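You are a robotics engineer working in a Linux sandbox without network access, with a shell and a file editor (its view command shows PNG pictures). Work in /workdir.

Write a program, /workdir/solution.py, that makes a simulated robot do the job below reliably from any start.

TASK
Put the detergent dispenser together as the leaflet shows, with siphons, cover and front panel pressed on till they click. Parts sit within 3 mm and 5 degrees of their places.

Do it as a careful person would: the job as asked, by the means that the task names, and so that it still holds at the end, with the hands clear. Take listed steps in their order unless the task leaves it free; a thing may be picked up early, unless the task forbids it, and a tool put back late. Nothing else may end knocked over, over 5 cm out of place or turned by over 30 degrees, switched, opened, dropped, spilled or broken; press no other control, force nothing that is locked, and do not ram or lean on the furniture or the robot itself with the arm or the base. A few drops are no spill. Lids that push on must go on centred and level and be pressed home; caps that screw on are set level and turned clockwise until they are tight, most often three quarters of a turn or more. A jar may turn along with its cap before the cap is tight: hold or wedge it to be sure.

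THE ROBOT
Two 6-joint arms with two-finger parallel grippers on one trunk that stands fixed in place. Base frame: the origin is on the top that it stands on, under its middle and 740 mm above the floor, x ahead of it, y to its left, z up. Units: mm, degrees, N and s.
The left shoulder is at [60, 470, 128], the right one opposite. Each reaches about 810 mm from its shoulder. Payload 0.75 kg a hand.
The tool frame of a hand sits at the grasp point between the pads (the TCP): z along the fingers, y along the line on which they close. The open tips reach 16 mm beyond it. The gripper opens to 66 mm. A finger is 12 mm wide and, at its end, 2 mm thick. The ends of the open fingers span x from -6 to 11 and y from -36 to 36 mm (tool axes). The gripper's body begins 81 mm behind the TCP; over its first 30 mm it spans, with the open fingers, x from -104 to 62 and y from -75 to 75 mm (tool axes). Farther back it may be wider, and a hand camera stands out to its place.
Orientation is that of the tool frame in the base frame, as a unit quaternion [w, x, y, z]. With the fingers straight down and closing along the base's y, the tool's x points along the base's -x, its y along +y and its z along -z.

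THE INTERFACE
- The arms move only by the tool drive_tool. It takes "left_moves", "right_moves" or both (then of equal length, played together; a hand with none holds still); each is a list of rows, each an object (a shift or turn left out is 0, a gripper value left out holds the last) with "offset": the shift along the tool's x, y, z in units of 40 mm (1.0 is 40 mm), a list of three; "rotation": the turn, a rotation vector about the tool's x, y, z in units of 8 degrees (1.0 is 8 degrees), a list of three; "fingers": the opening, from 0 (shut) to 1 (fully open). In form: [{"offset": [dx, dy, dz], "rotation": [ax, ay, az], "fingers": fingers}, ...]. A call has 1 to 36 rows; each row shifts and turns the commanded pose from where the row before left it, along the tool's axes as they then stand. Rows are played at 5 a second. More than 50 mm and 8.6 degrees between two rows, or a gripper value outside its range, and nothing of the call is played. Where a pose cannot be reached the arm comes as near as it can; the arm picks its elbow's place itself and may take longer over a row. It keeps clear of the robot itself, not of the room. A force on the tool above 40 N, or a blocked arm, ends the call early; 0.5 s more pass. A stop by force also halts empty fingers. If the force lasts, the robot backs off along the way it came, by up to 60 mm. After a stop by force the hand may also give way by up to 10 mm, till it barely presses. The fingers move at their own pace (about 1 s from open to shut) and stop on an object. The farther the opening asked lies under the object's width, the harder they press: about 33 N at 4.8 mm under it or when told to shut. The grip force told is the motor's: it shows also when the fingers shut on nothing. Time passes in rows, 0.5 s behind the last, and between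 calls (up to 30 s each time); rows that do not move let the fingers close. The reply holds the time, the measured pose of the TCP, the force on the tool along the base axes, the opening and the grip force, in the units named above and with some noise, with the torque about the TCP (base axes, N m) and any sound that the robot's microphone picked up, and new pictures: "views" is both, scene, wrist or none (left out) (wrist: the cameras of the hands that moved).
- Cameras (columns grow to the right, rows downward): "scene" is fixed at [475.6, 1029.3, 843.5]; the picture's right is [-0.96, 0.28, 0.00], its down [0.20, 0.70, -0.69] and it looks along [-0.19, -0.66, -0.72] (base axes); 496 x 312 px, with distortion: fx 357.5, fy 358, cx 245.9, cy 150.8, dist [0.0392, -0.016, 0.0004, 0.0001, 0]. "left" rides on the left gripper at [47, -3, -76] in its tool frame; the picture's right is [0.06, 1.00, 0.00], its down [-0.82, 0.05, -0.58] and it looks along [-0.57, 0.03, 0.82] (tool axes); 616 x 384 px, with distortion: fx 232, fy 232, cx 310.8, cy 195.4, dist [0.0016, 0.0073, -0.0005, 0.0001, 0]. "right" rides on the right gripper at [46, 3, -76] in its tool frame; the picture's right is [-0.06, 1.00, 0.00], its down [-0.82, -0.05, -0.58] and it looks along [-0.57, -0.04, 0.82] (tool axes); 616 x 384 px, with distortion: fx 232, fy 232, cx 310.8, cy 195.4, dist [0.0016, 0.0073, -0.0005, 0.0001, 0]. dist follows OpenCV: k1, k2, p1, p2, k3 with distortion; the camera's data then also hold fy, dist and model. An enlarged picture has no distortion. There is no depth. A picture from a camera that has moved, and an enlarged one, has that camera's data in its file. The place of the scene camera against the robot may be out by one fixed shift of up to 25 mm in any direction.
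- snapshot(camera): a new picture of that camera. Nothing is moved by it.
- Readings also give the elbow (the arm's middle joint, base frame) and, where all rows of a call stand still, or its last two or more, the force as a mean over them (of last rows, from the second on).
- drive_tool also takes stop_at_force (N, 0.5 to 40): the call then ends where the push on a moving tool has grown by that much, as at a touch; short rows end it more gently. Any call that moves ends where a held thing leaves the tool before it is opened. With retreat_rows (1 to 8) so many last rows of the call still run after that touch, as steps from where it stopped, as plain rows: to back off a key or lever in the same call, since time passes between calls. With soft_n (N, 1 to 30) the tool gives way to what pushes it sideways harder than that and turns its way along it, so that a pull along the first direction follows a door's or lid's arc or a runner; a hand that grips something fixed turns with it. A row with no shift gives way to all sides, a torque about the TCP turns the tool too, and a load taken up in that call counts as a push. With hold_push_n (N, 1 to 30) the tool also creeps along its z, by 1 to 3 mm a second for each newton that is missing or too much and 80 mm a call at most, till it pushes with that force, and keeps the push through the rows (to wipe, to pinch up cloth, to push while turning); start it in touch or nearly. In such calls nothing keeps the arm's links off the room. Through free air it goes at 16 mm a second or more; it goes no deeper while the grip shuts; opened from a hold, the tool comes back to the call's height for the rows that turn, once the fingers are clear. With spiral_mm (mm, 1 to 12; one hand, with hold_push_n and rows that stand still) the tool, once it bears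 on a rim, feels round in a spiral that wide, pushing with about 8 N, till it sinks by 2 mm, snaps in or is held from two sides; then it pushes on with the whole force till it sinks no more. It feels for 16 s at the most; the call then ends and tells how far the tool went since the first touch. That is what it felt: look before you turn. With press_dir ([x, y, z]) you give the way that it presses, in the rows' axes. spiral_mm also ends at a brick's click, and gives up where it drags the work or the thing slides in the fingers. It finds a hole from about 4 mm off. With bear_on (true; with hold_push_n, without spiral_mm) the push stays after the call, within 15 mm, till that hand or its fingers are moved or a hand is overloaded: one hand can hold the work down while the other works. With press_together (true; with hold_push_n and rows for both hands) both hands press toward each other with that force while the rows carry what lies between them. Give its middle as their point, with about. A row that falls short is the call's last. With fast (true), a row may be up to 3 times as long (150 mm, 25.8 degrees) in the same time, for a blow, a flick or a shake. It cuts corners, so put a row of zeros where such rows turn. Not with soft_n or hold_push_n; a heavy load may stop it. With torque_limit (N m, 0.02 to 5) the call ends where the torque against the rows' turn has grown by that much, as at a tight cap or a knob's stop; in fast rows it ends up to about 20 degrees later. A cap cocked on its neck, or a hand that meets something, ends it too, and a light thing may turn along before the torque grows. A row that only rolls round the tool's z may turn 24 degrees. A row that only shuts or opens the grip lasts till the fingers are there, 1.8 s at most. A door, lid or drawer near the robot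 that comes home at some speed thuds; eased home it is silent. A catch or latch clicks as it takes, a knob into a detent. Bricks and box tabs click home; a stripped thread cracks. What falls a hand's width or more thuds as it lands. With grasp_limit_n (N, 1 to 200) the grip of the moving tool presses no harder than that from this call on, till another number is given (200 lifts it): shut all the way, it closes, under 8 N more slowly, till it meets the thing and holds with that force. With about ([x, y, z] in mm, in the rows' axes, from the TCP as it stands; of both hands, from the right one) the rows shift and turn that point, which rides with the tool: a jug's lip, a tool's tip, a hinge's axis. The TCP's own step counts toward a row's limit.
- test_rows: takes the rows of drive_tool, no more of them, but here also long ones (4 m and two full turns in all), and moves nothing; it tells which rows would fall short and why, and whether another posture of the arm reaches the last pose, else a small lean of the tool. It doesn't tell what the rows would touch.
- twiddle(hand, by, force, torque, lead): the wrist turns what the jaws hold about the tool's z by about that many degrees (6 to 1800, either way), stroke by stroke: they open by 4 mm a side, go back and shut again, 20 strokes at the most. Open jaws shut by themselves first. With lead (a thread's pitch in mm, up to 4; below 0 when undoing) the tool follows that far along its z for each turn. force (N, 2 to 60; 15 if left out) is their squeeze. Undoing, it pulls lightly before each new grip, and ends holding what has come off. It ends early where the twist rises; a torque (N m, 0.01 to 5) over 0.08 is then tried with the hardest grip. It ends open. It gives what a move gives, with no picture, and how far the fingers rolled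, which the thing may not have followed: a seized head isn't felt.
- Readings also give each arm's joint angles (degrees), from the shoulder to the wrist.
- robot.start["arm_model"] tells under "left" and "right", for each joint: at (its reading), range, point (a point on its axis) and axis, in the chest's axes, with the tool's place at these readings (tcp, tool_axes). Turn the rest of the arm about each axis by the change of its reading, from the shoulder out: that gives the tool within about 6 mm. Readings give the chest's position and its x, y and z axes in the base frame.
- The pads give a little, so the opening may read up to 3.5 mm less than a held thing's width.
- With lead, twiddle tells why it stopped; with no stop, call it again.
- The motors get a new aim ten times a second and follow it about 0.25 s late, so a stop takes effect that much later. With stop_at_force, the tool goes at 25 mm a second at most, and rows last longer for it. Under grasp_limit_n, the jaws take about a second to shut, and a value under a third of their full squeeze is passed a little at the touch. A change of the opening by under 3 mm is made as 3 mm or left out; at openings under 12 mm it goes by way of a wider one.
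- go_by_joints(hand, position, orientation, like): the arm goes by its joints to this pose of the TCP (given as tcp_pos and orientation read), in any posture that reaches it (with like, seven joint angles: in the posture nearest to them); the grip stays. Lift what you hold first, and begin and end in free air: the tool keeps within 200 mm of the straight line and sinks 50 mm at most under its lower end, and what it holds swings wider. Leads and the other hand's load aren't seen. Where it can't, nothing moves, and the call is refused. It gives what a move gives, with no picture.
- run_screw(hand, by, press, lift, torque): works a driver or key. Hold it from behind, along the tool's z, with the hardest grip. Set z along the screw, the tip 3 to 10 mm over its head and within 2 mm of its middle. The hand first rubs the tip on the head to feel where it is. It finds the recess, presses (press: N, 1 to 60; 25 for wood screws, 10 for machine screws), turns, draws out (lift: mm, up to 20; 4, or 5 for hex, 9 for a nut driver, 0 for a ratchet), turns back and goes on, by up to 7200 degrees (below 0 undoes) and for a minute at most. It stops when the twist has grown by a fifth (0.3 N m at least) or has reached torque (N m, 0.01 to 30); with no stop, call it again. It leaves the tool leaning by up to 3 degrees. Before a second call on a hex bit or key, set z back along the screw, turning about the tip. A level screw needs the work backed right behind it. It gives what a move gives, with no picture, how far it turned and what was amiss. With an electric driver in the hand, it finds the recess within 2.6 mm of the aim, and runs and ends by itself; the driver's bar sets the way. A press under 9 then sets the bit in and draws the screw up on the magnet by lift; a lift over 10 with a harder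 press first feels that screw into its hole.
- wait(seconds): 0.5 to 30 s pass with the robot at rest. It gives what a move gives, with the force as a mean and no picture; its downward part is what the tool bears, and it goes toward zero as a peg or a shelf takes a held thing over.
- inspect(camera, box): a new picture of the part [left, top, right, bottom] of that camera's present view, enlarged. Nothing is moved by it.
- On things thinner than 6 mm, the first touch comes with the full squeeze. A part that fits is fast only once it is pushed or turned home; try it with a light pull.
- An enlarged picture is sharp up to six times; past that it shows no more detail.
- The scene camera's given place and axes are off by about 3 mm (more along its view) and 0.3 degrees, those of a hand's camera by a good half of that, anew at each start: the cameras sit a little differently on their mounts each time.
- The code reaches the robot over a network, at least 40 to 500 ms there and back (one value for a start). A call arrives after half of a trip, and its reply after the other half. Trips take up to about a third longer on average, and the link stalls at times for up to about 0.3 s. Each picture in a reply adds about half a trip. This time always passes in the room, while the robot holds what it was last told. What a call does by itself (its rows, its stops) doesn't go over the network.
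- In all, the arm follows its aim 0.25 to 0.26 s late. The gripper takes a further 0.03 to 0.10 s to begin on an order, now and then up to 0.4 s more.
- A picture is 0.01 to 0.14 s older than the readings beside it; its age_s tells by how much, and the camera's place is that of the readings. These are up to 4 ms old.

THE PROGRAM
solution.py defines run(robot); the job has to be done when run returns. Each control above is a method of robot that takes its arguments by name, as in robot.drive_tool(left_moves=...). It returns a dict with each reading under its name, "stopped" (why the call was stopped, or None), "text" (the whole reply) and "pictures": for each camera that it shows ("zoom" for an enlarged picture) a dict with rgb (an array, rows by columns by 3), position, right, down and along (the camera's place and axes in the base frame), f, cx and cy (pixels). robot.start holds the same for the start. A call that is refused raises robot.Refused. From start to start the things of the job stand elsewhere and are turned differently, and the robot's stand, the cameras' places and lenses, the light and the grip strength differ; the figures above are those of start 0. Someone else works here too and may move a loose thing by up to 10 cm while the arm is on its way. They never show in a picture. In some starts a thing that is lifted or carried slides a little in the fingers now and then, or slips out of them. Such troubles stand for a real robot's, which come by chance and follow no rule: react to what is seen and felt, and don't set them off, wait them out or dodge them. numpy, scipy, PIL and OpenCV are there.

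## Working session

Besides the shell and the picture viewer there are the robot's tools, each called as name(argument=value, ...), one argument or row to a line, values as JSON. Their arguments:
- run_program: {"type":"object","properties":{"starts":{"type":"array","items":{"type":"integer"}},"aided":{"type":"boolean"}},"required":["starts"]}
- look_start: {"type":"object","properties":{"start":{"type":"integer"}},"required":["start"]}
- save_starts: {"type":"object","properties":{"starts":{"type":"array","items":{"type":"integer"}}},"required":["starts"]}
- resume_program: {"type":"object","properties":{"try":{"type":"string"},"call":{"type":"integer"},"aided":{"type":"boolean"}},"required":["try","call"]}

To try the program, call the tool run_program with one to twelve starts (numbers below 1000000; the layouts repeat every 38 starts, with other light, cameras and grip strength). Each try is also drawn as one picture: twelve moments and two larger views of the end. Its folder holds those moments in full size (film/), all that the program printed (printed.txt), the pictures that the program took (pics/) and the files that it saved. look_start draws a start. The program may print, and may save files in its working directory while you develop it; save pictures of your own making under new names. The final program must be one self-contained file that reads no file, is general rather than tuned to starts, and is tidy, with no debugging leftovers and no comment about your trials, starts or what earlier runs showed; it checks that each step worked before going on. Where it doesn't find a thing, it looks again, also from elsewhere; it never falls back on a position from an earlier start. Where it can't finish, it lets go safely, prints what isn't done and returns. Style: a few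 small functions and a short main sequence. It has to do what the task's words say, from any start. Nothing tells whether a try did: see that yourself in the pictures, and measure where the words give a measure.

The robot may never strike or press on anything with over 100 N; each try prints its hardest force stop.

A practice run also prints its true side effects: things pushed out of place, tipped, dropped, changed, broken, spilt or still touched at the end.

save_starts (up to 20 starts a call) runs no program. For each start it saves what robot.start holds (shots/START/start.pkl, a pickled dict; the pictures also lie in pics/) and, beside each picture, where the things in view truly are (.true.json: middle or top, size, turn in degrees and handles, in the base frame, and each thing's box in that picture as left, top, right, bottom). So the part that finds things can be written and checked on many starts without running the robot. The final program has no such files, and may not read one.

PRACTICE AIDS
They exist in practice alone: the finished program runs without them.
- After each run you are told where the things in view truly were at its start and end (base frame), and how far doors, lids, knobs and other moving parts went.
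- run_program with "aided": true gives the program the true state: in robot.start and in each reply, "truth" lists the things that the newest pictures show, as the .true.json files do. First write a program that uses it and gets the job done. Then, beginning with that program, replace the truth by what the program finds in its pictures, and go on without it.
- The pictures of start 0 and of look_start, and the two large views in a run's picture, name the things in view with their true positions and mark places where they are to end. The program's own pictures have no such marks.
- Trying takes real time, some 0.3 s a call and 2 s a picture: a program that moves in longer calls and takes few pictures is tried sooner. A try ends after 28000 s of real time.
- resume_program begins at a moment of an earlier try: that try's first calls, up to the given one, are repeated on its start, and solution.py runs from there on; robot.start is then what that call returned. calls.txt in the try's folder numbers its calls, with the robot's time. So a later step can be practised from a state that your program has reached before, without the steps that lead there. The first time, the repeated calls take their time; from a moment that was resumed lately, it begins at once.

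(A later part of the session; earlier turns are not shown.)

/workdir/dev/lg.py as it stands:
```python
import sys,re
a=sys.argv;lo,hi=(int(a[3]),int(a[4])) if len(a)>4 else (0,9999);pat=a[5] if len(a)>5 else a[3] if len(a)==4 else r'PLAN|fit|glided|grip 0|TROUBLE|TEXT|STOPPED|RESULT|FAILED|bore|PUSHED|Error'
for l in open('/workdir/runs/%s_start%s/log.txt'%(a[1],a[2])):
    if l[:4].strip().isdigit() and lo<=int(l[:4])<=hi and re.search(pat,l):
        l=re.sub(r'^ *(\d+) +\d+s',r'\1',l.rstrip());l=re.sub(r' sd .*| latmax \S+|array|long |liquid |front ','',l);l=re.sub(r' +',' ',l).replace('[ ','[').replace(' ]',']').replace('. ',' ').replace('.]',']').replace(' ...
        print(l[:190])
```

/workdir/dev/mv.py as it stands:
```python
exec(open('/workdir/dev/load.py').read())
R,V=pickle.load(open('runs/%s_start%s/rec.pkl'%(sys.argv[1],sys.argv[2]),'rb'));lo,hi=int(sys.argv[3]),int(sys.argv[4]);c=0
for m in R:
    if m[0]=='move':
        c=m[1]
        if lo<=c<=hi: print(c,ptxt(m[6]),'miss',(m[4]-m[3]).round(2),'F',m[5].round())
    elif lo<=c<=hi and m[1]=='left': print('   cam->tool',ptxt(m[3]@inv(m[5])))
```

run_program(
  starts=[234,246,260,301,314,317,329,335],
)

```text
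start 234: the program ran to its end; ended at 694 s after 452 calls; force stops 0; side effects: none; picture: runs/027_start234/film.png
truly, at the start (base frame, mm): long divider middle [516.0, 382.0, 35.0], turned -45.0 degrees; liquid baffle middle [467.0, 332.0, 38.0], turned -45.0 degrees; softener insert middle [320.0, 55.0, 31.0], turned -103.0 degrees; bleach insert middle [191.0, 120.0, 31.0], turned -16.0 degrees; softener siphon middle [173.0, 194.0, 29.0], turned -135.0 degrees; bleach siphon middle [131.0, 152.0, 29.0], turned -135.0 degrees; insert cover middle [148.0, 14.0, 24.0], turned -135.0 degrees; front panel middle [568.0, 434.0, 47.0], turned 135.0 degrees; detergent dispenser middle [356.0, 224.0, 37.0], turned -135.0 degrees; grey work board middle [343.0, 237.0, 12.0], turned -135.0 degrees
truly, at the end (base frame, mm): long divider middle [356.0, 213.0, 39.0], turned -45.0 degrees; liquid baffle middle [388.0, 246.0, 42.0], turned -135.0 degrees; softener insert middle [298.0, 217.0, 35.0], turned -135.0 degrees; bleach insert middle [361.0, 153.0, 35.0], turned 45.0 degrees; softener siphon middle [298.0, 217.0, 37.0], turned -64.0 degrees; bleach siphon middle [361.0, 153.0, 37.0], turned 160.0 degrees; insert cover middle [329.0, 186.0, 71.0], turned 45.0 degrees; front panel middle [280.0, 300.0, 48.0], turned -135.0 degrees; detergent dispenser middle [357.0, 223.0, 37.0], turned -135.0 degrees; grey work board middle [343.0, 237.0, 12.0], turned -135.0 degrees; dispenser leaflet middle [536.0, 36.0, 133.0], turned -138.0 degrees
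The dispenser is put together.

start 246: the program ran to its end; ended at 859 s after 484 calls; force stops 0; side effects: none; picture: runs/027_start246/film.png
truly, at the start (base frame, mm): long divider middle [516.0, 382.0, 35.0], turned -45.0 degrees; liquid baffle middle [467.0, 332.0, 38.0], turned -45.0 degrees; softener insert middle [289.0, 28.0, 31.0], turned 21.0 degrees; bleach insert middle [221.0, 151.0, 31.0], turned 51.0 degrees; softener siphon middle [144.0, 191.0, 19.0], turned 5.0 degrees; bleach siphon middle [131.0, 152.0, 29.0], turned -135.0 degrees; insert cover middle [148.0, 14.0, 24.0], turned -135.0 degrees; front panel middle [568.0, 434.0, 47.0], turned 135.0 degrees; detergent dispenser middle [356.0, 224.0, 37.0], turned -135.0 degrees; grey work board middle [343.0, 237.0, 12.0], turned -135.0 degrees
truly, at the end (base frame, mm): long divider middle [356.0, 212.0, 39.0], turned -45.0 degrees; liquid baffle middle [388.0, 245.0, 42.0], turned -135.0 degrees; softener insert middle [297.0, 216.0, 35.0], turned -135.0 degrees; bleach insert middle [361.0, 152.0, 35.0], turned 45.0 degrees; softener siphon middle [297.0, 216.0, 37.0], turned 146.0 degrees; bleach siphon middle [361.0, 152.0, 37.0], turned -129.0 degrees; insert cover middle [329.0, 186.0, 71.0], turned 45.0 degrees; front panel middle [280.0, 300.0, 48.0], turned -135.0 degrees; detergent dispenser middle [357.0, 223.0, 37.0], turned -135.0 degrees; grey work board middle [343.0, 237.0, 12.0], turned -135.0 degrees; dispenser leaflet middle [556.0, 64.0, 133.0], turned -135.0 degrees
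The dispenser is put together.

start 260: the program ran to its end; ended at 1117 s after 596 calls; force stops 0; side effects: none; picture: runs/027_start260/film.png
truly, at the start (base frame, mm): long divider middle [516.0, 382.0, 35.0], turned -45.0 degrees; liquid baffle middle [467.0, 332.0, 38.0], turned -45.0 degrees; softener insert middle [284.0, 15.0, 31.0], turned 96.0 degrees; bleach insert middle [219.0, 106.0, 31.0], turned -135.0 degrees; softener siphon middle [200.0, 186.0, 19.0], turned -26.0 degrees; bleach siphon middle [132.0, 143.0, 19.0], turned -66.0 degrees; insert cover middle [148.0, 14.0, 24.0], turned -135.0 degrees; front panel middle [568.0, 434.0, 47.0], turned 135.0 degrees; detergent dispenser middle [356.0, 224.0, 37.0], turned -135.0 degrees; grey work board middle [343.0, 237.0, 12.0], turned -135.0 degrees
truly, at the end (base frame, mm): long divider middle [355.0, 212.0, 39.0], turned -45.0 degrees; liquid baffle middle [388.0, 245.0, 42.0], turned -135.0 degrees; softener insert middle [298.0, 217.0, 35.0], turned -135.0 degrees; bleach insert middle [361.0, 153.0, 35.0], turned 45.0 degrees; softener siphon middle [298.0, 217.0, 37.0], turned -170.0 degrees; bleach siphon middle [361.0, 153.0, 37.0], turned 161.0 degrees; insert cover middle [329.0, 186.0, 71.0], turned 45.0 degrees; front panel middle [280.0, 300.0, 48.0], turned -135.0 degrees; detergent dispenser middle [357.0, 223.0, 37.0], turned -135.0 degrees; grey work board middle [343.0, 237.0, 12.0], turned -135.0 degrees; dispenser leaflet middle [601.0, 117.0, 133.0], turned -134.0 degrees
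The dispenser is put together.

start 301: the program ran to its end; ended at 985 s after 522 calls; force stops 0; side effects: none; picture: runs/027_start301/film.png
truly, at the start (base frame, mm): long divider middle [516.0, 382.0, 35.0], turned -45.0 degrees; liquid baffle middle [467.0, 332.0, 38.0], turned -45.0 degrees; softener insert middle [283.0, 42.0, 31.0], turned -135.0 degrees; bleach insert middle [220.0, 118.0, 31.0], turned -7.0 degrees; softener siphon middle [157.0, 202.0, 19.0], turned -21.0 degrees; bleach siphon middle [120.0, 148.0, 19.0], turned -147.0 degrees; insert cover middle [148.0, 14.0, 24.0], turned -135.0 degrees; front panel middle [568.0, 434.0, 47.0], turned 135.0 degrees; detergent dispenser middle [356.0, 224.0, 37.0], turned -135.0 degrees; grey work board middle [343.0, 237.0, 12.0], turned -135.0 degrees
truly, at the end (base frame, mm): long divider middle [356.0, 213.0, 39.0], turned 135.0 degrees; liquid baffle middle [388.0, 245.0, 42.0], turned -135.0 degrees; softener insert middle [298.0, 216.0, 35.0], turned 45.0 degrees; bleach insert middle [361.0, 152.0, 35.0], turned 45.0 degrees; bleach siphon middle [361.0, 152.0, 37.0], turned 156.0 degrees; insert cover middle [329.0, 186.0, 71.0], turned 45.0 degrees; front panel middle [280.0, 300.0, 48.0], turned -135.0 degrees; detergent dispenser middle [357.0, 223.0, 37.0], turned -135.0 degrees; grey work board middle [343.0, 237.0, 12.0], turned -135.0 degrees; dispenser leaflet middle [572.0, 88.0, 133.0], turned -135.0 degrees
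The dispenser is put together.

start 314: the program ran to its end; ended at 1112 s after 582 calls; force stops 0; side effects: none; picture: runs/027_start314/film.png
truly, at the start (base frame, mm): long divider middle [520.0, 316.0, 21.0], turned -51.0 degrees; liquid baffle middle [465.0, 331.0, 38.0], turned -45.0 degrees; softener insert middle [283.0, 42.0, 31.0], turned -135.0 degrees; bleach insert middle [195.0, 110.0, 31.0], turned -159.0 degrees; softener siphon middle [173.0, 194.0, 29.0], turned -135.0 degrees; bleach siphon middle [131.0, 152.0, 29.0], turned -135.0 degrees; insert cover middle [148.0, 14.0, 24.0], turned -135.0 degrees; front panel middle [596.0, 471.0, 25.0], turned 39.0 degrees; detergent dispenser middle [356.0, 224.0, 37.0], turned -135.0 degrees; grey work board middle [343.0, 237.0, 12.0], turned -135.0 degrees
truly, at the end (base frame, mm): long divider middle [356.0, 213.0, 39.0], turned 135.0 degrees; liquid baffle middle [388.0, 245.0, 42.0], turned -135.0 degrees; softener insert middle [298.0, 216.0, 35.0], turned 45.0 degrees; bleach insert middle [362.0, 153.0, 35.0], turned 45.0 degrees; bleach siphon middle [362.0, 153.0, 37.0], turned 145.0 degrees; insert cover middle [329.0, 186.0, 71.0], turned 45.0 degrees; front panel middle [280.0, 300.0, 48.0], turned -135.0 degrees; detergent dispenser middle [357.0, 223.0, 37.0], turned -135.0 degrees; grey work board middle [343.0, 237.0, 12.0], turned -135.0 degrees; dispenser leaflet middle [537.0, 43.0, 133.0], turned -135.0 degrees
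long divider: the part slipped out of the fingers; looking again
The dispenser is put together.

start 317: the program ran to its end; ended at 785 s after 437 calls; force stops 0; side effects: none; picture: runs/027_start317/film.png
truly, at the start (base frame, mm): long divider middle [435.0, 393.0, 28.0], turned 135.0 degrees; liquid baffle middle [430.0, 366.0, 38.0], turned -45.0 degrees; softener insert middle [238.0, 64.0, 31.0], turned 174.0 degrees; bleach insert middle [184.0, 141.0, 31.0], turned -135.0 degrees; softener siphon middle [138.0, 230.0, 29.0], turned -135.0 degrees; bleach siphon middle [95.0, 187.0, 29.0], turned -135.0 degrees; insert cover middle [113.0, 49.0, 24.0], turned -135.0 degrees; front panel middle [533.0, 469.0, 47.0], turned 135.0 degrees; detergent dispenser middle [321.0, 259.0, 37.0], turned -135.0 degrees; grey work board middle [308.0, 272.0, 12.0], turned -135.0 degrees; dispenser leaflet middle [526.0, 106.0, 133.0], turned -137.0 degrees
truly, at the end (base frame, mm): long divider middle [321.0, 248.0, 39.0], turned -45.0 degrees; liquid baffle middle [353.0, 281.0, 42.0], turned -135.0 degrees; softener insert middle [263.0, 252.0, 35.0], turned 45.0 degrees; bleach insert middle [327.0, 188.0, 35.0], turned 45.0 degrees; bleach siphon middle [327.0, 188.0, 37.0], turned 161.0 degrees; insert cover middle [294.0, 221.0, 71.0], turned -135.0 degrees; front panel middle [244.0, 335.0, 48.0], turned -135.0 degrees; detergent dispenser middle [322.0, 258.0, 37.0], turned -135.0 degrees; grey work board middle [308.0, 272.0, 12.0], turned -135.0 degrees; dispenser leaflet middle [526.0, 106.0, 133.0], turned -137.0 degrees
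The dispenser is put together.

start 329: the program ran to its end; ended at 1330 s after 671 calls; force stops 0; side effects: none; picture: runs/027_start329/film.png
truly, at the start (base frame, mm): long divider middle [491.0, 346.0, 22.0], turned -45.0 degrees; liquid baffle middle [465.0, 331.0, 38.0], turned -45.0 degrees; softener insert middle [283.0, 42.0, 31.0], turned -135.0 degrees; bleach insert middle [219.0, 106.0, 31.0], turned -135.0 degrees; softener siphon middle [157.0, 180.0, 19.0], turned 114.0 degrees; bleach siphon middle [131.0, 152.0, 29.0], turned -135.0 degrees; insert cover middle [148.0, 14.0, 24.0], turned -135.0 degrees; front panel middle [609.0, 471.0, 25.0], turned 120.0 degrees; detergent dispenser middle [356.0, 224.0, 37.0], turned -135.0 degrees; grey work board middle [343.0, 237.0, 12.0], turned -135.0 degrees
truly, at the end (base frame, mm): long divider middle [356.0, 213.0, 39.0], turned 135.0 degrees; liquid baffle middle [388.0, 246.0, 42.0], turned -135.0 degrees; softener insert middle [297.0, 217.0, 35.0], turned 45.0 degrees; bleach insert middle [361.0, 153.0, 35.0], turned 45.0 degrees; softener siphon middle [297.0, 217.0, 37.0], turned -171.0 degrees; bleach siphon middle [361.0, 153.0, 37.0], turned -179.0 degrees; insert cover middle [329.0, 187.0, 71.0], turned -135.0 degrees; front panel middle [280.0, 300.0, 48.0], turned -135.0 degrees; detergent dispenser middle [357.0, 223.0, 37.0], turned -135.0 degrees; grey work board middle [343.0, 237.0, 12.0], turned -135.0 degrees; dispenser leaflet middle [496.0, 1.0, 133.0], turned -138.0 degrees
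cover: the cover isn't where it was expected; looking again
front panel: the part slipped out of the fingers; looking again
The dispenser is put together.

start 335: the program ran to its end; ended at 1041 s after 603 calls; force stops 0; side effects: none; picture: runs/027_start335/film.png
truly, at the start (base frame, mm): long divider middle [516.0, 382.0, 35.0], turned -45.0 degrees; liquid baffle middle [467.0, 332.0, 38.0], turned -45.0 degrees; softener insert middle [310.0, 42.0, 31.0], turned 104.0 degrees; bleach insert middle [231.0, 124.0, 31.0], turned 155.0 degrees; softener siphon middle [154.0, 181.0, 19.0], turned -54.0 degrees; bleach siphon middle [139.0, 141.0, 19.0], turned -17.0 degrees; insert cover middle [148.0, 14.0, 24.0], turned -135.0 degrees; front panel middle [616.0, 469.0, 24.0], turned -71.0 degrees; detergent dispenser middle [356.0, 224.0, 37.0], turned -135.0 degrees; grey work board middle [343.0, 237.0, 12.0], turned -135.0 degrees
truly, at the end (base frame, mm): long divider middle [355.0, 213.0, 39.0], turned -45.0 degrees; liquid baffle middle [388.0, 245.0, 42.0], turned -135.0 degrees; softener insert middle [298.0, 216.0, 35.0], turned -135.0 degrees; bleach insert middle [361.0, 152.0, 35.0], turned -135.0 degrees; softener siphon middle [298.0, 216.0, 37.0], turned 145.0 degrees; bleach siphon middle [361.0, 152.0, 37.0], turned -159.0 degrees; insert cover middle [329.0, 186.0, 71.0], turned 45.0 degrees; front panel middle [280.0, 300.0, 48.0], turned -135.0 degrees; detergent dispenser middle [357.0, 223.0, 37.0], turned -135.0 degrees; grey work board middle [343.0, 237.0, 12.0], turned -135.0 degrees; dispenser leaflet middle [538.0, 33.0, 133.0], turned -133.0 degrees
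The dispenser is put together.
```

```bash
cd /workdir && for s in 234 246 260 301 314 317 329 335; do echo == $s; python3 dev/lg.py 027 $s 0 2000 'RESULT.*insert|TROUBLE|WIDE|FAILED|PUSHED|STOPPED' | cut -c1-140; done; echo; grep -h "RESULT.*insert" runs/026*/log.txt | cut -c10-90; python3 dev/lg.py 027 301 115 260 'fit|glided|locate l' | cut -c1-140
```

```text
== 234
177 RESULT bleach insert True [0.48 0.72 0.33 -0.21 -0.95 0.28] False None
227 RESULT softener insert True [0.61 0.63 0.22 -0.18 -0.91 0.08] False None
== 246
181 RESULT bleach insert True [1.05 1.05 0.25 -0.28 -0.3 0.19] False None
238 RESULT softener insert True [1.03 0.73 -0.03 -0.19 -0.34 0.23] False None
== 260
53 PUSHED: not entered
196 RESULT bleach insert True [0.03 0.52 0.01 -0.3 -0.53 0.58] False None
252 RESULT softener insert True [-0.34 0.82 -0.29 -0.17 -0.93 0.01] False None
== 301
174 RESULT bleach insert True [0.41 1.14 0.16 -0.19 -0.65 0.19] False None
228 RESULT softener insert True [-0.07 0.23 0.17 -0.18 0.94 0] False None
== 314
52 STOPPED stopped in row 19 (left hand): the held thing left the tool; the commanded pose is now the measured one
52 TROUBLE the part slipped out of the fingers
244 RESULT bleach insert True [-0.39 -0.04 -0.06 -0.27 -0.53 0.42] False None
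298 RESULT softener insert True [0.29 0.36 -0.32 -0.11 -0.47 -0] False None
== 317
173 RESULT bleach insert True [0.06 0.91 -0.11 -0.31 -0.55 0.61] False None
229 RESULT softener insert True [0.37 0.81 -0.26 -0.2 -0.63 0.22] False None
== 329
216 RESULT bleach insert True [0.53 1.27 0.05 -0.28 -0.49 0.25] False None
273 RESULT softener insert True [0.74 0 -0.16 -0.17 -0.16 0.11] False None
443 TROUBLE the cover isn't where it was expected
534 STOPPED stopped in row 6 (left hand): the held thing left the tool; the commanded pose is now the measured one
534 TROUBLE the part slipped out of the fingers
== 335
172 RESULT bleach insert True [0.53 1.28 0.19 -0.3 -0.26 0.25] False None
227 RESULT softener insert True [0.14 1.23 0.09 -0.22 -0.78 0.23] False None

 RESULT bleach insert True [-0.14  0.14  0.15  0.05  0.66  0.36] False None
 RESULT softener insert True [-0.46 -0.19  0.36 -0.29  0.38  0.  ] False None
 RESULT bleach insert True [-0.55  0.2   0.03 -0.27  0.23  0.17] False None
 RESULT softener insert True [-0.07  1.37 -0.06 -0.29  0.37  0.08] False None
 RESULT bleach insert True [-0.39  0.57  0.01 -0.25  0.74  0.07] False None
 RESULT softener insert True [-1.93 -0.06 -0.37 -0.94 -0.23  0.04] False None
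 RESULT bleach insert True [-0.48  0.58  0.03 -0.22  0.19  0.04] False None
s RESULT softener insert False  False None
 RESULT bleach insert True [-0.4   0.52  0.01 -0.17  0.33 -0.28] False None
 RESULT softener insert True [-0.05  0.78  0.1  -0.29  0.36 -0.11] False None
 RESULT bleach insert True [ 0.58  0.76  0.54 -0.33 -1.78 -0.05] False None
 RESULT softener insert True [ 0.01  0.87  0.16 -0.29  0.7  -0.37] False None
 RESULT bleach insert True [-0.41  0.37 -0.13 -0.27  0.28  0.11] False None
 RESULT softener insert True [-0.3   0.9  -0.07 -0.16  0.29 -0.03] False None
116 locate l m0.68 n955 [0 -0.3 0 0.1 0 0]
117 fit baffle m0.63 n320 [-38.5 0.2 15.7] [0 0.1 0.5] step [0.4 0.2 -0.8 0.5 -0.1 -0.1] err 
117 fit baffle m0.64 n311 [-38.4 0.2 15.7] [0 -0.1 0.5] step [-0.4 0.2 0.3 0.5 -0.1 0] err 
120 locate l m0.65 n666 [8.3 -2.1 0.1 0.2 0.2 0]
121 fit bleach insert m0.65 n391 [171.4 -26.9 11.3] [127.6 -0.8 -0.9] step [-1 1.7 -1.3 1.2 1.5 0.1] err 
126 glided left 0.1 off [-0.8 0.3 0.1 0.1 0.1 -0] w65.5 14.4:3 6.1:3 0.1:3
129 locate l m0.76 n949 [0.7 2 0.3 0 0 -0.1]
132 fit bleach insert m0.54 n749 [46.5 43.9 76.6] [179.9 0.2 1] step [-0.5 -2.4 -0.1 -0.8 -0.1 -0.2] err 
136 locate l m0.76 n931 [0.2 0.1 -0.1 0 0 0]
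139 fit bleach insert m0.52 n744 [46.6 45.4 69.7] [179.9 0.1 -0.2] step [0.1 -2.3 0.3 -0.7 -0.1 -0.2] err 
147 glided left -0.2 off [0 -0.4 -0.2 -0.2 0 -0] w50.2 10.2:3 5.9:3 1.8:3 -0.2:1
150 locate l m0.76 n829 [0.3 0.2 -0.3 0 0.1 0]
153 fit bleach insert m0.51 n682 [46.2 44.8 57.1] [180 0.1 0.1] step [0 -2.2 0 -0.6 0 -0.2] err 
168 glided left 3.9 off [-0.5 1.3 3.9 0.3 0.1 -0.2] w50.2 9.7:2 6.0:3 4.3:7 4.1:8 3.9:11 3.8:13 3.9:-0
171 locate l m0.72 n1170 [-0.4 -0.9 0.7 0.2 -0.2 -0]
174 fit bleach insert m0.63 n585 [46.6 46.1 15.6] [-179.8 0.6 0.2] step [1.3 -0.4 0.3 -0.5 -0.8 0.4] err 
174 fit bleach insert m0.63 n585 [46.6 46.1 15.6] [-179.8 0.7 0.2] step [0.6 1.1 0.2 -0.2 -0.7 0.2] err 
177 locate l m0.79 n186 [-2 0.1 -2.3 -0.4 0.3 0.2]
178 fit softener insert m0.51 n413 [186 72.4 10.1] [-180 0.7 -1.8] step [4.3 1.4 -4 -1.3 1.9 0.2] err 
182 glided left 0.5 off [-0.2 0.6 0.5 -0.1 0.1 -0.1] w65.2 14.7:3 6.7:3 0.5:3
186 locate l m0.75 n1007 [2.2 -0.3 0.2 0.3 0 -0.2]
189 fit softener insert m0.48 n752 [48.3 -45.9 76] [-0.5 -0.6 1.9] step [-0.4 -1.1 -1.8 1.3 -0.4 -0.4] err 
192 locate l m0.75 n1002 [0 0.4 0.1 0 0 0]
195 fit softener insert m0.46 n748 [47 -45.1 70.7] [0.3 -0.2 -0.4] step [0 -1.2 0.4 1.1 0 -0.4] err 
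202 glided left 0.6 off [-0.2 0.6 0.6 0.2 0 -0] w50.4 9.0:3 4.9:3 0.6:3
205 locate l m0.72 n941 [-0.1 0 -0.1 -0.1 0 0]
208 fit softener insert m0.47 n682 [45.9 -45.4 56.7] [0.1 0 0.3] step [0 -0.9 -0.1 1.6 0 -0.5] err 
222 glided left 4.0 off [-0.8 0.2 4 0.1 0.1 0] w50.4 11.7:3 9.6:3 6.0:3 3.9:11 3.9:10 3.9:13 4.0:-1
225 locate l m0.70 n1288 [-0.2 0 0.1 0 0 -0.1]
228 fit softener insert m0.63 n571 [45.6 -44.8 15.6] [0 0.9 -0.2] step [0.5 -0.1 0.2 -0.3 0.8 -0] err 
228 fit softener insert m0.63 n571 [45.6 -44.8 15.6] [0 0.9 -0.2] step [-0.4 0.2 0.2 -0.2 0.9 0] err 
231 locate l m0.79 n271 [-6.3 -0.8 3.7 0 -0.2 0.1]
232 locate l m0.78 n306 [-0.1 -0.3 0 0.1 0 -0.1]
233 fit bleach siphon m0.79 n92 [213.1 -103.5 19.3] [34.4 0 88.7] step [2.4 2.8 -0.5 -1.6 -1.1 -0] err 
237 locate l m0.61 n563 [-3.7 0.5 1.3 -0.3 -0.8 -0.7]
238 locate l m0.61 n563 [-0.7 -0.1 1 -0.1 -0.2 -0.1]
239 fit bleach siphon m0.81 n92 [214.3 -104.7 19.3] [34.8 0 87.6] step [1.2 -1.2 -0.1 -0.9 -0.6 0.4] err 
241 locate l m0.78 n266 [-0.6 1.2 -0.6 0.2 0.2 0.4]
242 fit bleach siphon m0.81 n92 [213.1 -103.8 19.6] [34.7 0 88.4] step [-1.2 0.9 0.3 0.7 0.5 -0] err 
254 glided left 1.8 off [1.7 0.7 2.1 0.5 0 -0.4] w28.3 13.0:3 8.8:3 5.7:3 2.6:5 2.2:7 1.9:10 1.8:0
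260 locate l m0.67 n415 [4.4 -2.8 -5 0.1 0.2 -0.3]
```

```bash
cd /workdir && grep -h "RESULT" runs/023_start{47,50,52}/log.txt | sed 's/\[[^]]*\] \(True\|False\) (array/ /' | cut -c10-110; python3 - <<'E'
import json,glob
d=json.load(open(glob.glob('/workdir/shots/0/pics/*scene*.true.json')[0]))
for t in (d if isinstance(d,list) else d.get('things',d.get('truth',[]))):
    if 'disp' in t['name'] or 'board' in t['name']: print({k:v for k,v in t.items() if k!='box'})
E
ls runs/027_start301 | grep -v "^v0"; ls runs/027_start301/film; cat start0/pics/000_scene.json | head -30 | cut -c1-200
```

```text
 RESULT long divider True  ([ 8.5,  0.5, 39. ]), -45.0, 0, [15.0, 63.0])
 RESULT liquid baffle True  ([-38.2,   0.5,  42. ]), 45.0, 0, [15.0, 69.0])
 RESULT bleach insert True  ([45.3, 44.3, 35. ]), -135.0, 0, [15.0, 55.0])
 RESULT softener insert True  ([ 44.5, -44.1,  35. ]), -135.0, 0, [15.0, 55.0])
 RESULT bleach siphon True  ([45.3, 47.1, 37. ]), 161.0, 0, [19.0, 54.0])
 RESULT softener siphon True  ([ 46. , -42.7,  37. ]), 118.0, 0, [19.0, 54.0])
s RESULT cover True  ([46. ,  1.2, 71. ]), 45.0, 0, [58.0, 83.0])
s RESULT front panel True  ([   0. , -114.1,   48. ]), -135.0, 0, [12.0, 84.0])
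 RESULT long divider True  ([ 9.2, -0.3, 39. ]), -45.0, 0, [15.0, 63.0])
 RESULT liquid baffle True  ([-38.2,   0.5,  42. ]), -135.0, 0, [15.0, 69.0])
 RESULT bleach insert True  ([44.5, 45. , 35. ]), -135.0, 0, [15.0, 55.0])
 RESULT softener insert True  ([ 46. , -45.5,  35. ]), -135.0, 0, [15.0, 55.0])
 RESULT bleach siphon True  ([44.5, 46.4, 37. ]), -26.0, 0, [19.0, 54.0])
 RESULT softener siphon True  ([ 45.3, -43.4,  37. ]), -50.0, 0, [19.0, 54.0])
 RESULT cover True  ([46.7,  0.5, 71. ]), 45.0, 0, [58.0, 83.0])
s RESULT front panel True  ([   0.7, -114.8,   48. ]), -135.0, 0, [12.0, 84.0])
 RESULT long divider True  ([ 8.5,  0.5, 39. ]), -45.0, 0, [15.0, 63.0])
 RESULT liquid baffle True  ([-38.2,   0.5,  42. ]), 45.0, 0, [15.0, 69.0])
 RESULT bleach insert True  ([46. , 46.4, 35. ]), -135.0, 0, [15.0, 55.0])
 RESULT softener insert True  ([ 44.5, -44.1,  35. ]), -135.0, 0, [15.0, 55.0])
 RESULT bleach siphon True  ([46.7, 47.1, 37. ]), -79.0, 0, [19.0, 54.0])
 RESULT softener siphon True  ([ 46. , -42.7,  37. ]), -59.0, 0, [19.0, 54.0])
 RESULT cover True  ([46. ,  1.2, 71. ]), 45.0, 0, [58.0, 83.0])
 RESULT front panel True  ([   0. , -114.1,   48. ]), -135.0, 0, [12.0, 84.0])
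{'name': 'detergent dispenser', 'centre': [356.0, 224.0, 37.0], 'size': [178.0, 213.0, 52.0], 'yaw': -135.0, 'tilt': 0, 'foot_top_z': [11.0, 63.0]}
{'name': 'grey work board', 'centre': [343.0, 237.0, 12.0], 'size': [700.0, 300.0, 23.0], 'yaw': -135.0, 'tilt': 0, 'foot_top_z': [0.0, 23.0]}
calls.txt
film
film.png
fits.pkl
log.txt
pics
printed.txt
rec.pkl
solution.py
00_0s.png
01_44s.png
02_102s.png
03_138s.png
04_174s.png
05_217s.png
06_314s.png
07_392s.png
08_494s.png
09_613s.png
10_853s.png
11_985s.png
{"position": [475.6, 1029.3, 843.5], "right": [-0.9603, 0.2788, 0.0], "down": [0.2021, 0.6962, -0.6888], "along": [-0.192, -0.6615, -0.725], "f": 357.5, "cx": 245.9, "cy": 150.8, "fy": 358.0, "dist": 
```

View /workdir/runs/027_start301/film.png

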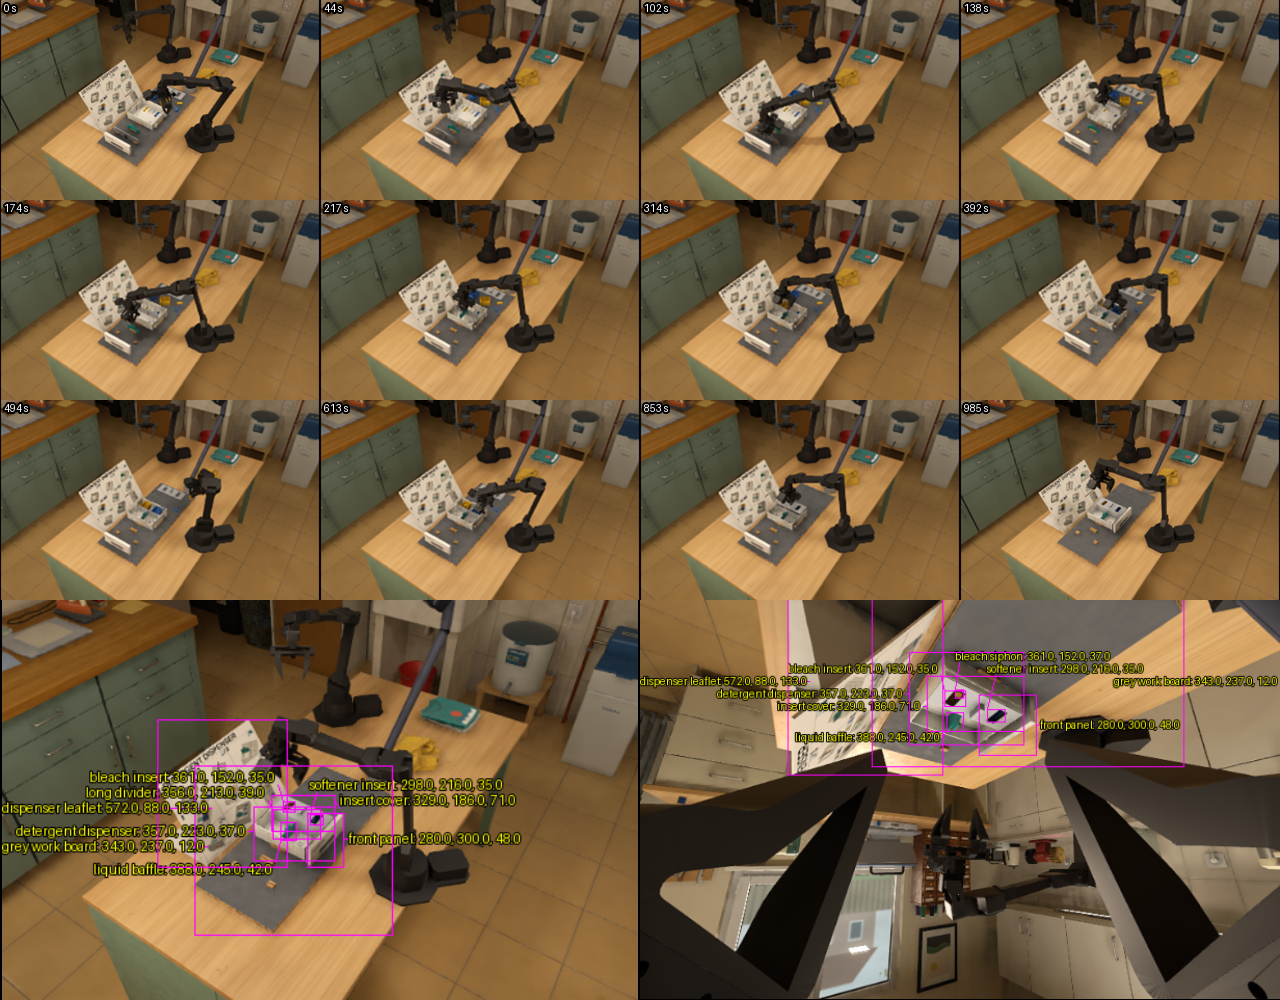

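```bash
cd /workdir && python3 dev/lg.py 027 234 227 300 'fit|glided|TEXT' | cut -c1-140; python3 dev/mv.py 027 234 250 282 | cut -c1-130
```

```text
227 fit softener insert m0.66 n585 [46.9 -44.4 15.6] [-179.9 0.9 0.2] step [-0.5 -0.4 -0.2 -0.4 -0.6 -0] err 
227 fit softener insert m0.66 n585 [46.9 -44.4 15.6] [-179.9 0.9 0.2] step [0.9 0.6 0.2 -0.2 -0.9 0.1] err 
231 fit bleach siphon m0.83 n48 [210.3 -115.5 21.7] [-40.9 0.7 -0.5] step [-0.2 0.3 10.2 0.2 1 0] err 
234 fit bleach siphon m0.71 n92 [210.6 -115.8 11.5] [-40.9 -0.4 0.3] step [0.3 -0.2 -10.2 -0.2 -1.3 0] err 
237 fit bleach siphon m0.72 n92 [210.8 -115.6 11.5] [-40.9 -0.4 0.4] step [0.2 0.2 -0.1 0.1 0 0] err 
242 glided left -0.2 off [0.2 0 -0.2 0.3 -0.2 0] w28.0 15.7:4 7.4:3 -0.2:4
249 fit bleach siphon m0.54 n78 [42 39.1 59.6] [-120.1 0 0.3] step [-0.6 0 0 0.3 0.2 -0] err 
257 fit bleach siphon m0.66 n79 [47.5 45.8 52.5] [-120.2 0.1 0.2] step [-0.6 -0.1 0.2 0.2 0.2 -0] err 
269 glided left 5.8 off [-0.3 1 5.8 0.3 0.1 0.2] w14.1 17.8:3 14.4:4 9.4:3 6.0:3 5.5:9 5.2:13 5.8:1
282 TEXT heard: snap
283 glided left 8.5 off [-0.5 1.6 8.5 0.6 0.2 0.4] w14.0 9.1:18 9.1:18 9.0:20 8.9:20 8.8:21 7.9:23 8.5:2
290 fit bleach siphon m0.65 n149 [46.2 46.9 20.5] [-119.6 0 0.2] step [0.4 -0.8 0.6 -0.8 -0.4 -0] err 
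290 fit bleach siphon m0.65 n149 [46.2 46.9 20.5] [-120 0 0.2] step [-0.2 1.2 1.1 -0.2 -0.2 -0] err 
294 fit softener siphon m0.78 n48 [150.1 -116.1 21] [163 0.1 0.6] step [-0.3 -0.3 9.5 0 0.1 -0] err 
297 fit softener siphon m0.69 n92 [150.5 -115.6 11.5] [163 0 -0.2] step [0.4 0.5 -9.5 0.8 -0.1 0] err 
300 fit softener siphon m0.68 n92 [150.7 -115.3 11.5] [163 0 0.1] step [0.2 0.3 -0.1 -0.2 0.1 -0] err 
250 [48.1 45.1 88.4] [ -90.2   -0.7 -179.2] miss [ 0.14  0.21  0.01 -0.67  0.24  0.54] F [-1. -9. -1.]
251 [48.1 45.4 88.7] [ -89.6   -0.6 -179.4] miss [ 0.03  0.16  0.04 -0.44  0.1  -0.26] F [-1.  1. -2.]
252 [47.9 44.9 88.9] [ -90.2   -0.6 -179.5] miss [ 0.02  0.08  0.11 -0.34  0.15  0.3 ] F [ 1.  6. -2.]
253 [47.7 46.3 89.1] [ -90.2   -0.3 -179.6] miss [-0.01  0.11  0.02 -0.18 -0.1   0.22] F [ 0.  2. -2.]
   cam->tool [47.9 46.4 88.9] [ -90.2   -0.4 -179.6]
258 [47.2 46.2 89.4] [ -90.    -0.5 -179.9] miss [-0.04  0.04  0.02  0.02 -0.01 -0.07] F [ 0. -2. -1.]
259 [47.5 46.4 85.5] [ -90.    -0.4 -179.7] miss [ 0.01 -0.02  0.01 -0.21 -0.04  0.06] F [1. 1. 3.]
260 [47.6 46.5 82. ] [ -90.    -0.4 -179.7] miss [ 0.   -0.04 -0.05 -0.21  0.05  0.05] F [1. 1. 3.]
261 [46.9 46.7 78. ] [ -90.1   -0.5 -179.9] miss [ 0.    0.05 -0.21  0.02  0.2   0.11] F [0. 1. 3.]
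262 [46.7 45.8 74.2] [ -90.1   -0.5 -179.9] miss [ 0.02 -0.12  0.02  0.02  0.14  0.12] F [-0.  1.  4.]
263 [46.7 46.3 69.6] [ -90.1   -0.5 -179.9] miss [ 0.03  0.01 -0.05  0.02  0.09  0.13] F [0. 1. 3.]
264 [47.1 46.4 66.2] [ -90.1   -0.5 -179.9] miss [-0.03 -0.02 -0.14  0.02  0.2   0.07] F [0. 1. 4.]
265 [46.9 46.  61.2] [ -90.1   -0.6 -179.8] miss [ 0.01  0.05 -0.03 -0.03  0.14  0.13] F [-0.  1.  3.]
266 [46.7 46.3 57.8] [ -90.1   -0.5 -179.9] miss [ 0.02 -0.01 -0.07  0.02  0.12  0.12] F [0. 1. 3.]
267 [46.8 47.5 57.3] [ -90.1   -0.1 -179.9] miss [ 0.   -0.31 -0.32  0.07  0.31  0.07] F [0. 1. 9.]
268 [46.8 47.8 57. ] [ -90.1    0.  -179.8] miss [ 0.03 -0.45 -0.36  0.03  0.21  0.16] F [ 0.  3. 13.]
269 [46.6 47.4 57.6] [ -89.8   -0.1 -179.9] miss [-0.01 -0.03 -0.07  0.07  0.25 -0.3 ] F [-0. -4.  1.]
270 [46.9 47.7 57.3] [ -89.8   -0.1 -179.8] miss [ 0.04 -0.08 -0.13 -0.05 -0.16 -0.09] F [1. 4. 7.]
271 [46.9 47.6 57.3] [ -89.8   -0.1 -179.8] miss [ 0.05 -0.22 -0.22 -0.07 -0.07 -0.13] F [-1. -1.  7.]
272 [47.  47.7 57.3] [ -89.8   -0.1 -179.8] miss [ 0.03 -0.32 -0.38 -0.07  0.19 -0.15] F [-1.  1.  9.]
273 [46.9 47.9 57. ] [ -89.8    0.1 -179.7] miss [ 0.09 -0.48 -0.38 -0.15  0.06 -0.12] F [-0.  4. 13.]
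274 [46.9 47.9 57. ] [ -89.8    0.3 -179.8] miss [ 0.06 -0.74 -0.28 -0.09 -0.18 -0.23] F [-0.  4. 14.]
275 [47.2 47.8 57. ] [ -90.4    0.2 -179.8] miss [ 0.06 -0.89 -0.36 -0.16 -0.01  0.25] F [-0. -3. 13.]
276 [47.3 47.6 56.9] [ -89.7    0.1 -179.7] miss [ 0.06 -1.03 -0.43 -0.22  0.13 -0.19] F [-1. -5. 13.]
277 [47.2 48.1 56.9] [ -90.     0.1 -179.9] miss [ 0.01 -1.15 -0.55 -0.1   0.14 -0.15] F [-0. -1. 18.]
278 [47.2 48.1 56.9] [ -90.2    0.1 -179.9] miss [-0.01 -1.3  -0.64 -0.08  0.18  0.04] F [ 0. -1. 18.]
279 [47.2 48.2 56.8] [ -90.2    0.3 -179.9] miss [-0.05 -1.48 -0.65 -0.01  0.07  0.05] F [ 0. -1. 20.]
280 [47.1 48.2 56.7] [ -90.1    0.2 -179.8] miss [ 0.01 -1.6  -0.75 -0.14  0.17  0.15] F [ 1. -4. 20.]
281 [47.1 48.2 56.6] [ -90.1    0.2 -179.8] miss [ 0.02 -1.75 -0.81 -0.16  0.19  0.21] F [ 0. -2. 21.]
282 [46.8 48.1 55.7] [ -89.7    0.1 -179.9] miss [ 0.   -1.81 -0.84 -0.06  0.15 -0.22] F [-0. -1. 23.]
```

```bash
cd /workdir && python3 dev/lg.py 027 260 25 85 'fit|glided|PUSHED|locate l' | cut -c1-140; python3 dev/lg.py 027 329 436 600 'PLAN|fit|FOUND|TROUBLE|grip 0' | cut -c1-140;  python3 dev/lg.py 027 314 25 150 'PLAN|fit|FOUND long|TROUBLE|grip 0|glided' | cut -c1-140
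```

```text
29 locate l m0.56 n388 [-2.6 -5.2 -5 0.5 -0.7 0.2]
30 fit divider m0.58 n431 [-225.1 -7.9 12.1] [90 -0.7 -0.3] step [1.9 -3 -0.9 0.4 -1.8 0.1] err 
35 glided left -0.2 off [0.3 0.6 -0.1 0 -0.2 -0.2] w16.7 14.6:3 6.5:4 -0.2:3
39 locate l m0.72 n470 [0.4 -1.9 0 -0.2 0.1 -0.1]
40 fit divider m0.48 n664 [6.2 0.5 73.6] [100.8 0.5 1.2] step [-1.7 2.4 -1.9 -0.3 0.3 -0.3] err 
42 locate l m0.72 n453 [0.4 0.2 0.1 0.1 0.1 -0]
43 fit divider m0.49 n582 [9 1.5 71] [99.2 -1.1 1.7] step [-0.2 1.6 2.1 0.9 1.7 -2] err 
49 glided left 0.1 off [-0.6 0.3 0.1 0 -0.1 0.1] w1.8 5.4:3 1.7:2 0.1:3
52 locate l m0.69 n456 [-0.8 0.4 0 -0.1 -0.2 -0]
53 fit divider m0.50 n623 [5.2 -0.9 59.1] [91.8 1.5 -1] step [-1 -1.8 -1.1 -1.5 0.3 -0.2] err 
53 PUSHED: not entered
55 locate l m0.73 n466 [0.3 0.4 0 0 0.1 0]
56 fit divider m0.48 n663 [7.9 -0.5 76.1] [100.9 -0.1 0.3] step [-1.1 -0.5 -0.6 -0.1 0.4 -0.2] err 
58 locate l m0.73 n451 [-0.1 -0.2 0 0 0 -0.1]
59 fit divider m0.49 n591 [7.1 -0.4 70.6] [100.6 -0.4 1.4] step [-2 -0.4 -0.1 -0.1 1.5 -0.3] err 
64 glided left 0.1 off [-0.3 0.4 0.1 0 0.3 -0.2] w1.8 5.7:3 1.6:3 0.1:4
67 locate l m0.70 n518 [0.1 0.2 -0.2 -0.1 0.1 0.1]
68 fit divider m0.52 n597 [8.4 0.7 60] [89.7 0.2 -1.1] step [-0.7 0.7 1.1 0.1 0.5 -0.7] err 
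83 glided left 3.4 off [-0.1 0.9 3.4 0.4 0.1 0.1] w1.8 12.3:4 8.7:4 4.4:4 3.3:8 3.3:11 3.3:13 3.4:2
439 fit softener siphon m0.59 n143 [46.8 -43.7 20.1] [-149.9 0.1 0.3] step [-0.2 -1 1.1 -0.9 -0.2 -0] err 
439 fit softener siphon m0.59 n143 [46.8 -43.7 20.1] [-150 0.1 0.3] step [0.1 1.3 0.7 -0.2 -0.2 0] err 
439 PLAN cover grip 0 [295.6 -5.4 39.5] [180 -0.1 179.8] to [46 0 58.3] [180 0 0] True q [-80 27 87 1 63 54] [-47 11 103 1 64 -93]
443 fit cover m0.19 n691 [304.5 8.7 12.8] [0.4 -1.4 0.8] step [9 14 0.3 0.6 -1.5 0.4] err 
443 TROUBLE the cover isn't where it was expected
467 FOUND cover [241.1 8 12.9] [-179.7 0.2 -0.5] mid [241 7.8 25.4] truth None
467 FOUND panel [-321.6 -11.7 32.8] [-104.6 2.9 99.3] mid [-355.7 -2.4 25.6] truth None
467 PLAN cover grip 3 [241 7.7 39.9] [0.3 -0.2 -179.5] to [46 0 58.3] [180 0 0] True q [-74 25 92 1 62 -119] [-48 12 103 1 64 -93]
471 fit cover m0.73 n692 [241.1 8.6 12.3] [-179.5 0.3 -0.2] step [0 0.6 -0.6 -0.3 -0.2 0.2] err 
480 grip 0 -> 10.8
483 fit cover m0.60 n1298 [48.3 -1.7 71.8] [179.9 0.8 0.4] step [-0.2 -1 -4.7 0 -0.8 0.1] err 
489 fit cover m0.60 n1309 [46.5 -0.2 72.2] [-180 -0.5 0.2] step [-0.2 -0.8 0.1 -0.1 0.3 0] err 
516 fit cover m0.62 n1290 [45.8 -0.1 58.8] [179.9 0.1 -0] step [-0.3 -0.5 0.2 0 -0.3 -0.3] err 
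516 fit cover m0.62 n1290 [45.8 -0.1 58.8] [179.9 0.1 -0] step [-0.2 -0.1 0.5 0 -0.1 -0.1] err 
516 PLAN panel grip 2 [-377.4 -54.5 40.1] [-15.1 -9.3 -177] to [-224.8 -102.8 27] [0 0 90] False q [8 46 53 -5 86 -22] [-6 3 123 1 52 -141]
520 fit panel m0.61 n626 [-321.6 -11.9 32.5] [-104.5 2.7 99] step [0 -0.2 -0.3 -0.1 0.3 0.2] err 
520 fit panel m0.54 n445 [-390.2 6.6 20.9] [75.5 -2.5 80.5] step [0 -0.2 -0.3 -0.5 -0.1 0.1] err 
533 grip 0 -> 15.1
534 TROUBLE the part slipped out of the fingers
556 FOUND panel [-324.3 -15.7 32.4] [-106.9 3 98.2] mid [-358.1 -5 25.8] truth None
556 PLAN panel grip 3 [-381.6 -56.2 40.5] [162.7 8.2 177] to [-224.8 -102.8 27] [0 0 90] False q [8 46 54 -5 85 160] [-6 3 124 1 52 38]
560 fit panel m0.71 n572 [-323.6 -14.5 32] [-107 2.6 99] step [0.6 1.2 -0.4 -0.5 -0.7 -0.1] err 
560 fit panel m0.56 n618 [-391.5 6.8 20.5] [73.1 -2.6 80.7] step [0.8 1.2 -1.6 -0.6 -1 -0.1] err 
574 grip 0 -> 15.1
579 fit panel m0.61 n325 [-224.6 -102.9 61.9] [0.2 0.4 90.7] step [-0.9 0.5 0.5 0.2 0 -0.1] err 
590 fit panel m0.73 n569 [-225 -102.3 26.9] [-0.1 0.1 90.1] step [0.2 -0.3 -0.8 0 -0.2 0] err 
590 PLAN panel grip 13 [-170 -150.5 43.3] [-90.2 45.1 179.8] to [-104.2 -145.5 11.4] [165 0 0] False q [19 -2 146 -75 40 126] [20 -1 140 -61
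594 fit panel m0.63 n638 [-225.3 -102.7 27.1] [0.4 0.1 90.6] step [-0.3 -0.4 0.2 0.5 0 0.5] err 
594 fit panel m0.51 n695 [-224.6 -174.6 26.3] [-179.5 -0.2 89.4] step [0.4 -0.3 -0.5 0.6 0.1 0.6] err 
30 FOUND divider [-204.8 46.3 19.5] [83.9 4.7 83.4] mid [-181.1 44 22.3] truth None
33 PLAN divider grip 2 [-178.1 45.3 40.8] [174.4 6.6 -175.2] to [-176 -120.9 18.9] [0 0 90] False q [-17 37 71 -3 81 132] [-4 5 123 0 53 -13
38 fit divider m0.72 n508 [-204.9 46.9 19.3] [84 4.5 84.1] step [0 0.6 -0.2 0.3 0.7 -0] err 
38 fit divider m0.71 n511 [-157.3 42.3 24.2] [-96 -4.5 96] step [0 0.6 -0.8 0.3 0.6 0] err 
48 glided left 1.5 off [-0.8 0.7 1.3 0 0.2 -0.1] w23.5 20.5:4 17.5:3 12.3:4 8.7:3 6.1:2 1.7:6 1.5:7
49 grip 0 -> 9.0
52 TROUBLE the part slipped out of the fingers
83 FOUND divider [-180.5 -114.8 19.7] [-4.1 0.1 89] mid [-182.2 -138.8 20.1] truth None
83 PLAN divider grip 17 [-183.2 -152.6 37] [-94.2 52 179.8] to [8 0 15.4] [-90 0 0] True q [25 7 143 -81 52 149] [-60 21 104 38 72 65]
88 fit divider m0.73 n562 [-181.2 -114.6 18.6] [-4.4 -0.2 89.4] step [-0.7 0.3 -1.1 0.3 -0.4 -0.3] err 
88 fit divider m0.69 n578 [-184.9 -162.4 19.1] [175.6 0.2 90.6] step [-1 0.3 -1.4 0.3 -0.4 -0.3] err 
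100 glided left 1.4 off [-1.7 1.4 4.1 0.9 0.2 0.2] w23.8 21.0:4 17.1:4 13.6:4 8.9:4 6.3:5 2.2:5 1.4:7
101 grip 0 -> 9.0
107 fit divider m0.59 n647 [1.4 -1.8 71.9] [-78.9 -0.7 -5.5] step [-3.1 -1.6 0.4 -1 4.4 0.1] err 
114 fit divider m0.61 n676 [8 -0.5 69.6] [-78.9 -0.2 -0.2] step [0.2 -1 0.1 -0.1 0 0.1] err 
117 glided left 0.6 off [-0.4 -0.2 0.6 0.4 -0.2 0] w9.0 5.2:2 2.6:3 0.6:3
121 fit divider m0.60 n662 [7.1 -0.5 59.4] [-88.5 0.1 0.1] step [0.1 -1.1 -0.2 0 -0.1 1.5] err 
136 glided left 4.2 off [-0.4 0.4 4.2 0.2 0.4 -0.1] w9.0 15.0:4 10.4:3 6.0:3 4.4:5 4.2:9 4.1:12 4.2:0
141 fit divider m0.55 n674 [7.4 0.1 15.8] [-89.7 -0.3 -1.3] step [0.1 -0.5 0 -0.5 0.8 0.3] err 
141 fit divider m0.55 n672 [7.4 0.1 15.8] [-89.8 -0.3 -1.3] step [-0.6 0.1 0.4 -0.3 1.3 0.2] err 
141 PLAN baffle grip 0 [-150.8 -4.5 56.1] [-90.4 -0.7 173.9] to [-38 0 15.4] [0 0 0] True q [-22 19 97 6 63 29] [-34 15 103 0 63 109]
144 fit baffle m0.67 n198 [-156.2 -4.5 12.1] [89.9 -0.8 6.9] step [-0.7 0.5 -0.2 1.5 0.8 0.2] err 
149 glided left -0.5 off [0.4 0.3 -0.6 0.3 -0.3 -0] w17.4 13.5:4 6.8:3 -0.5:4
150 grip 0 -> 2.2
```

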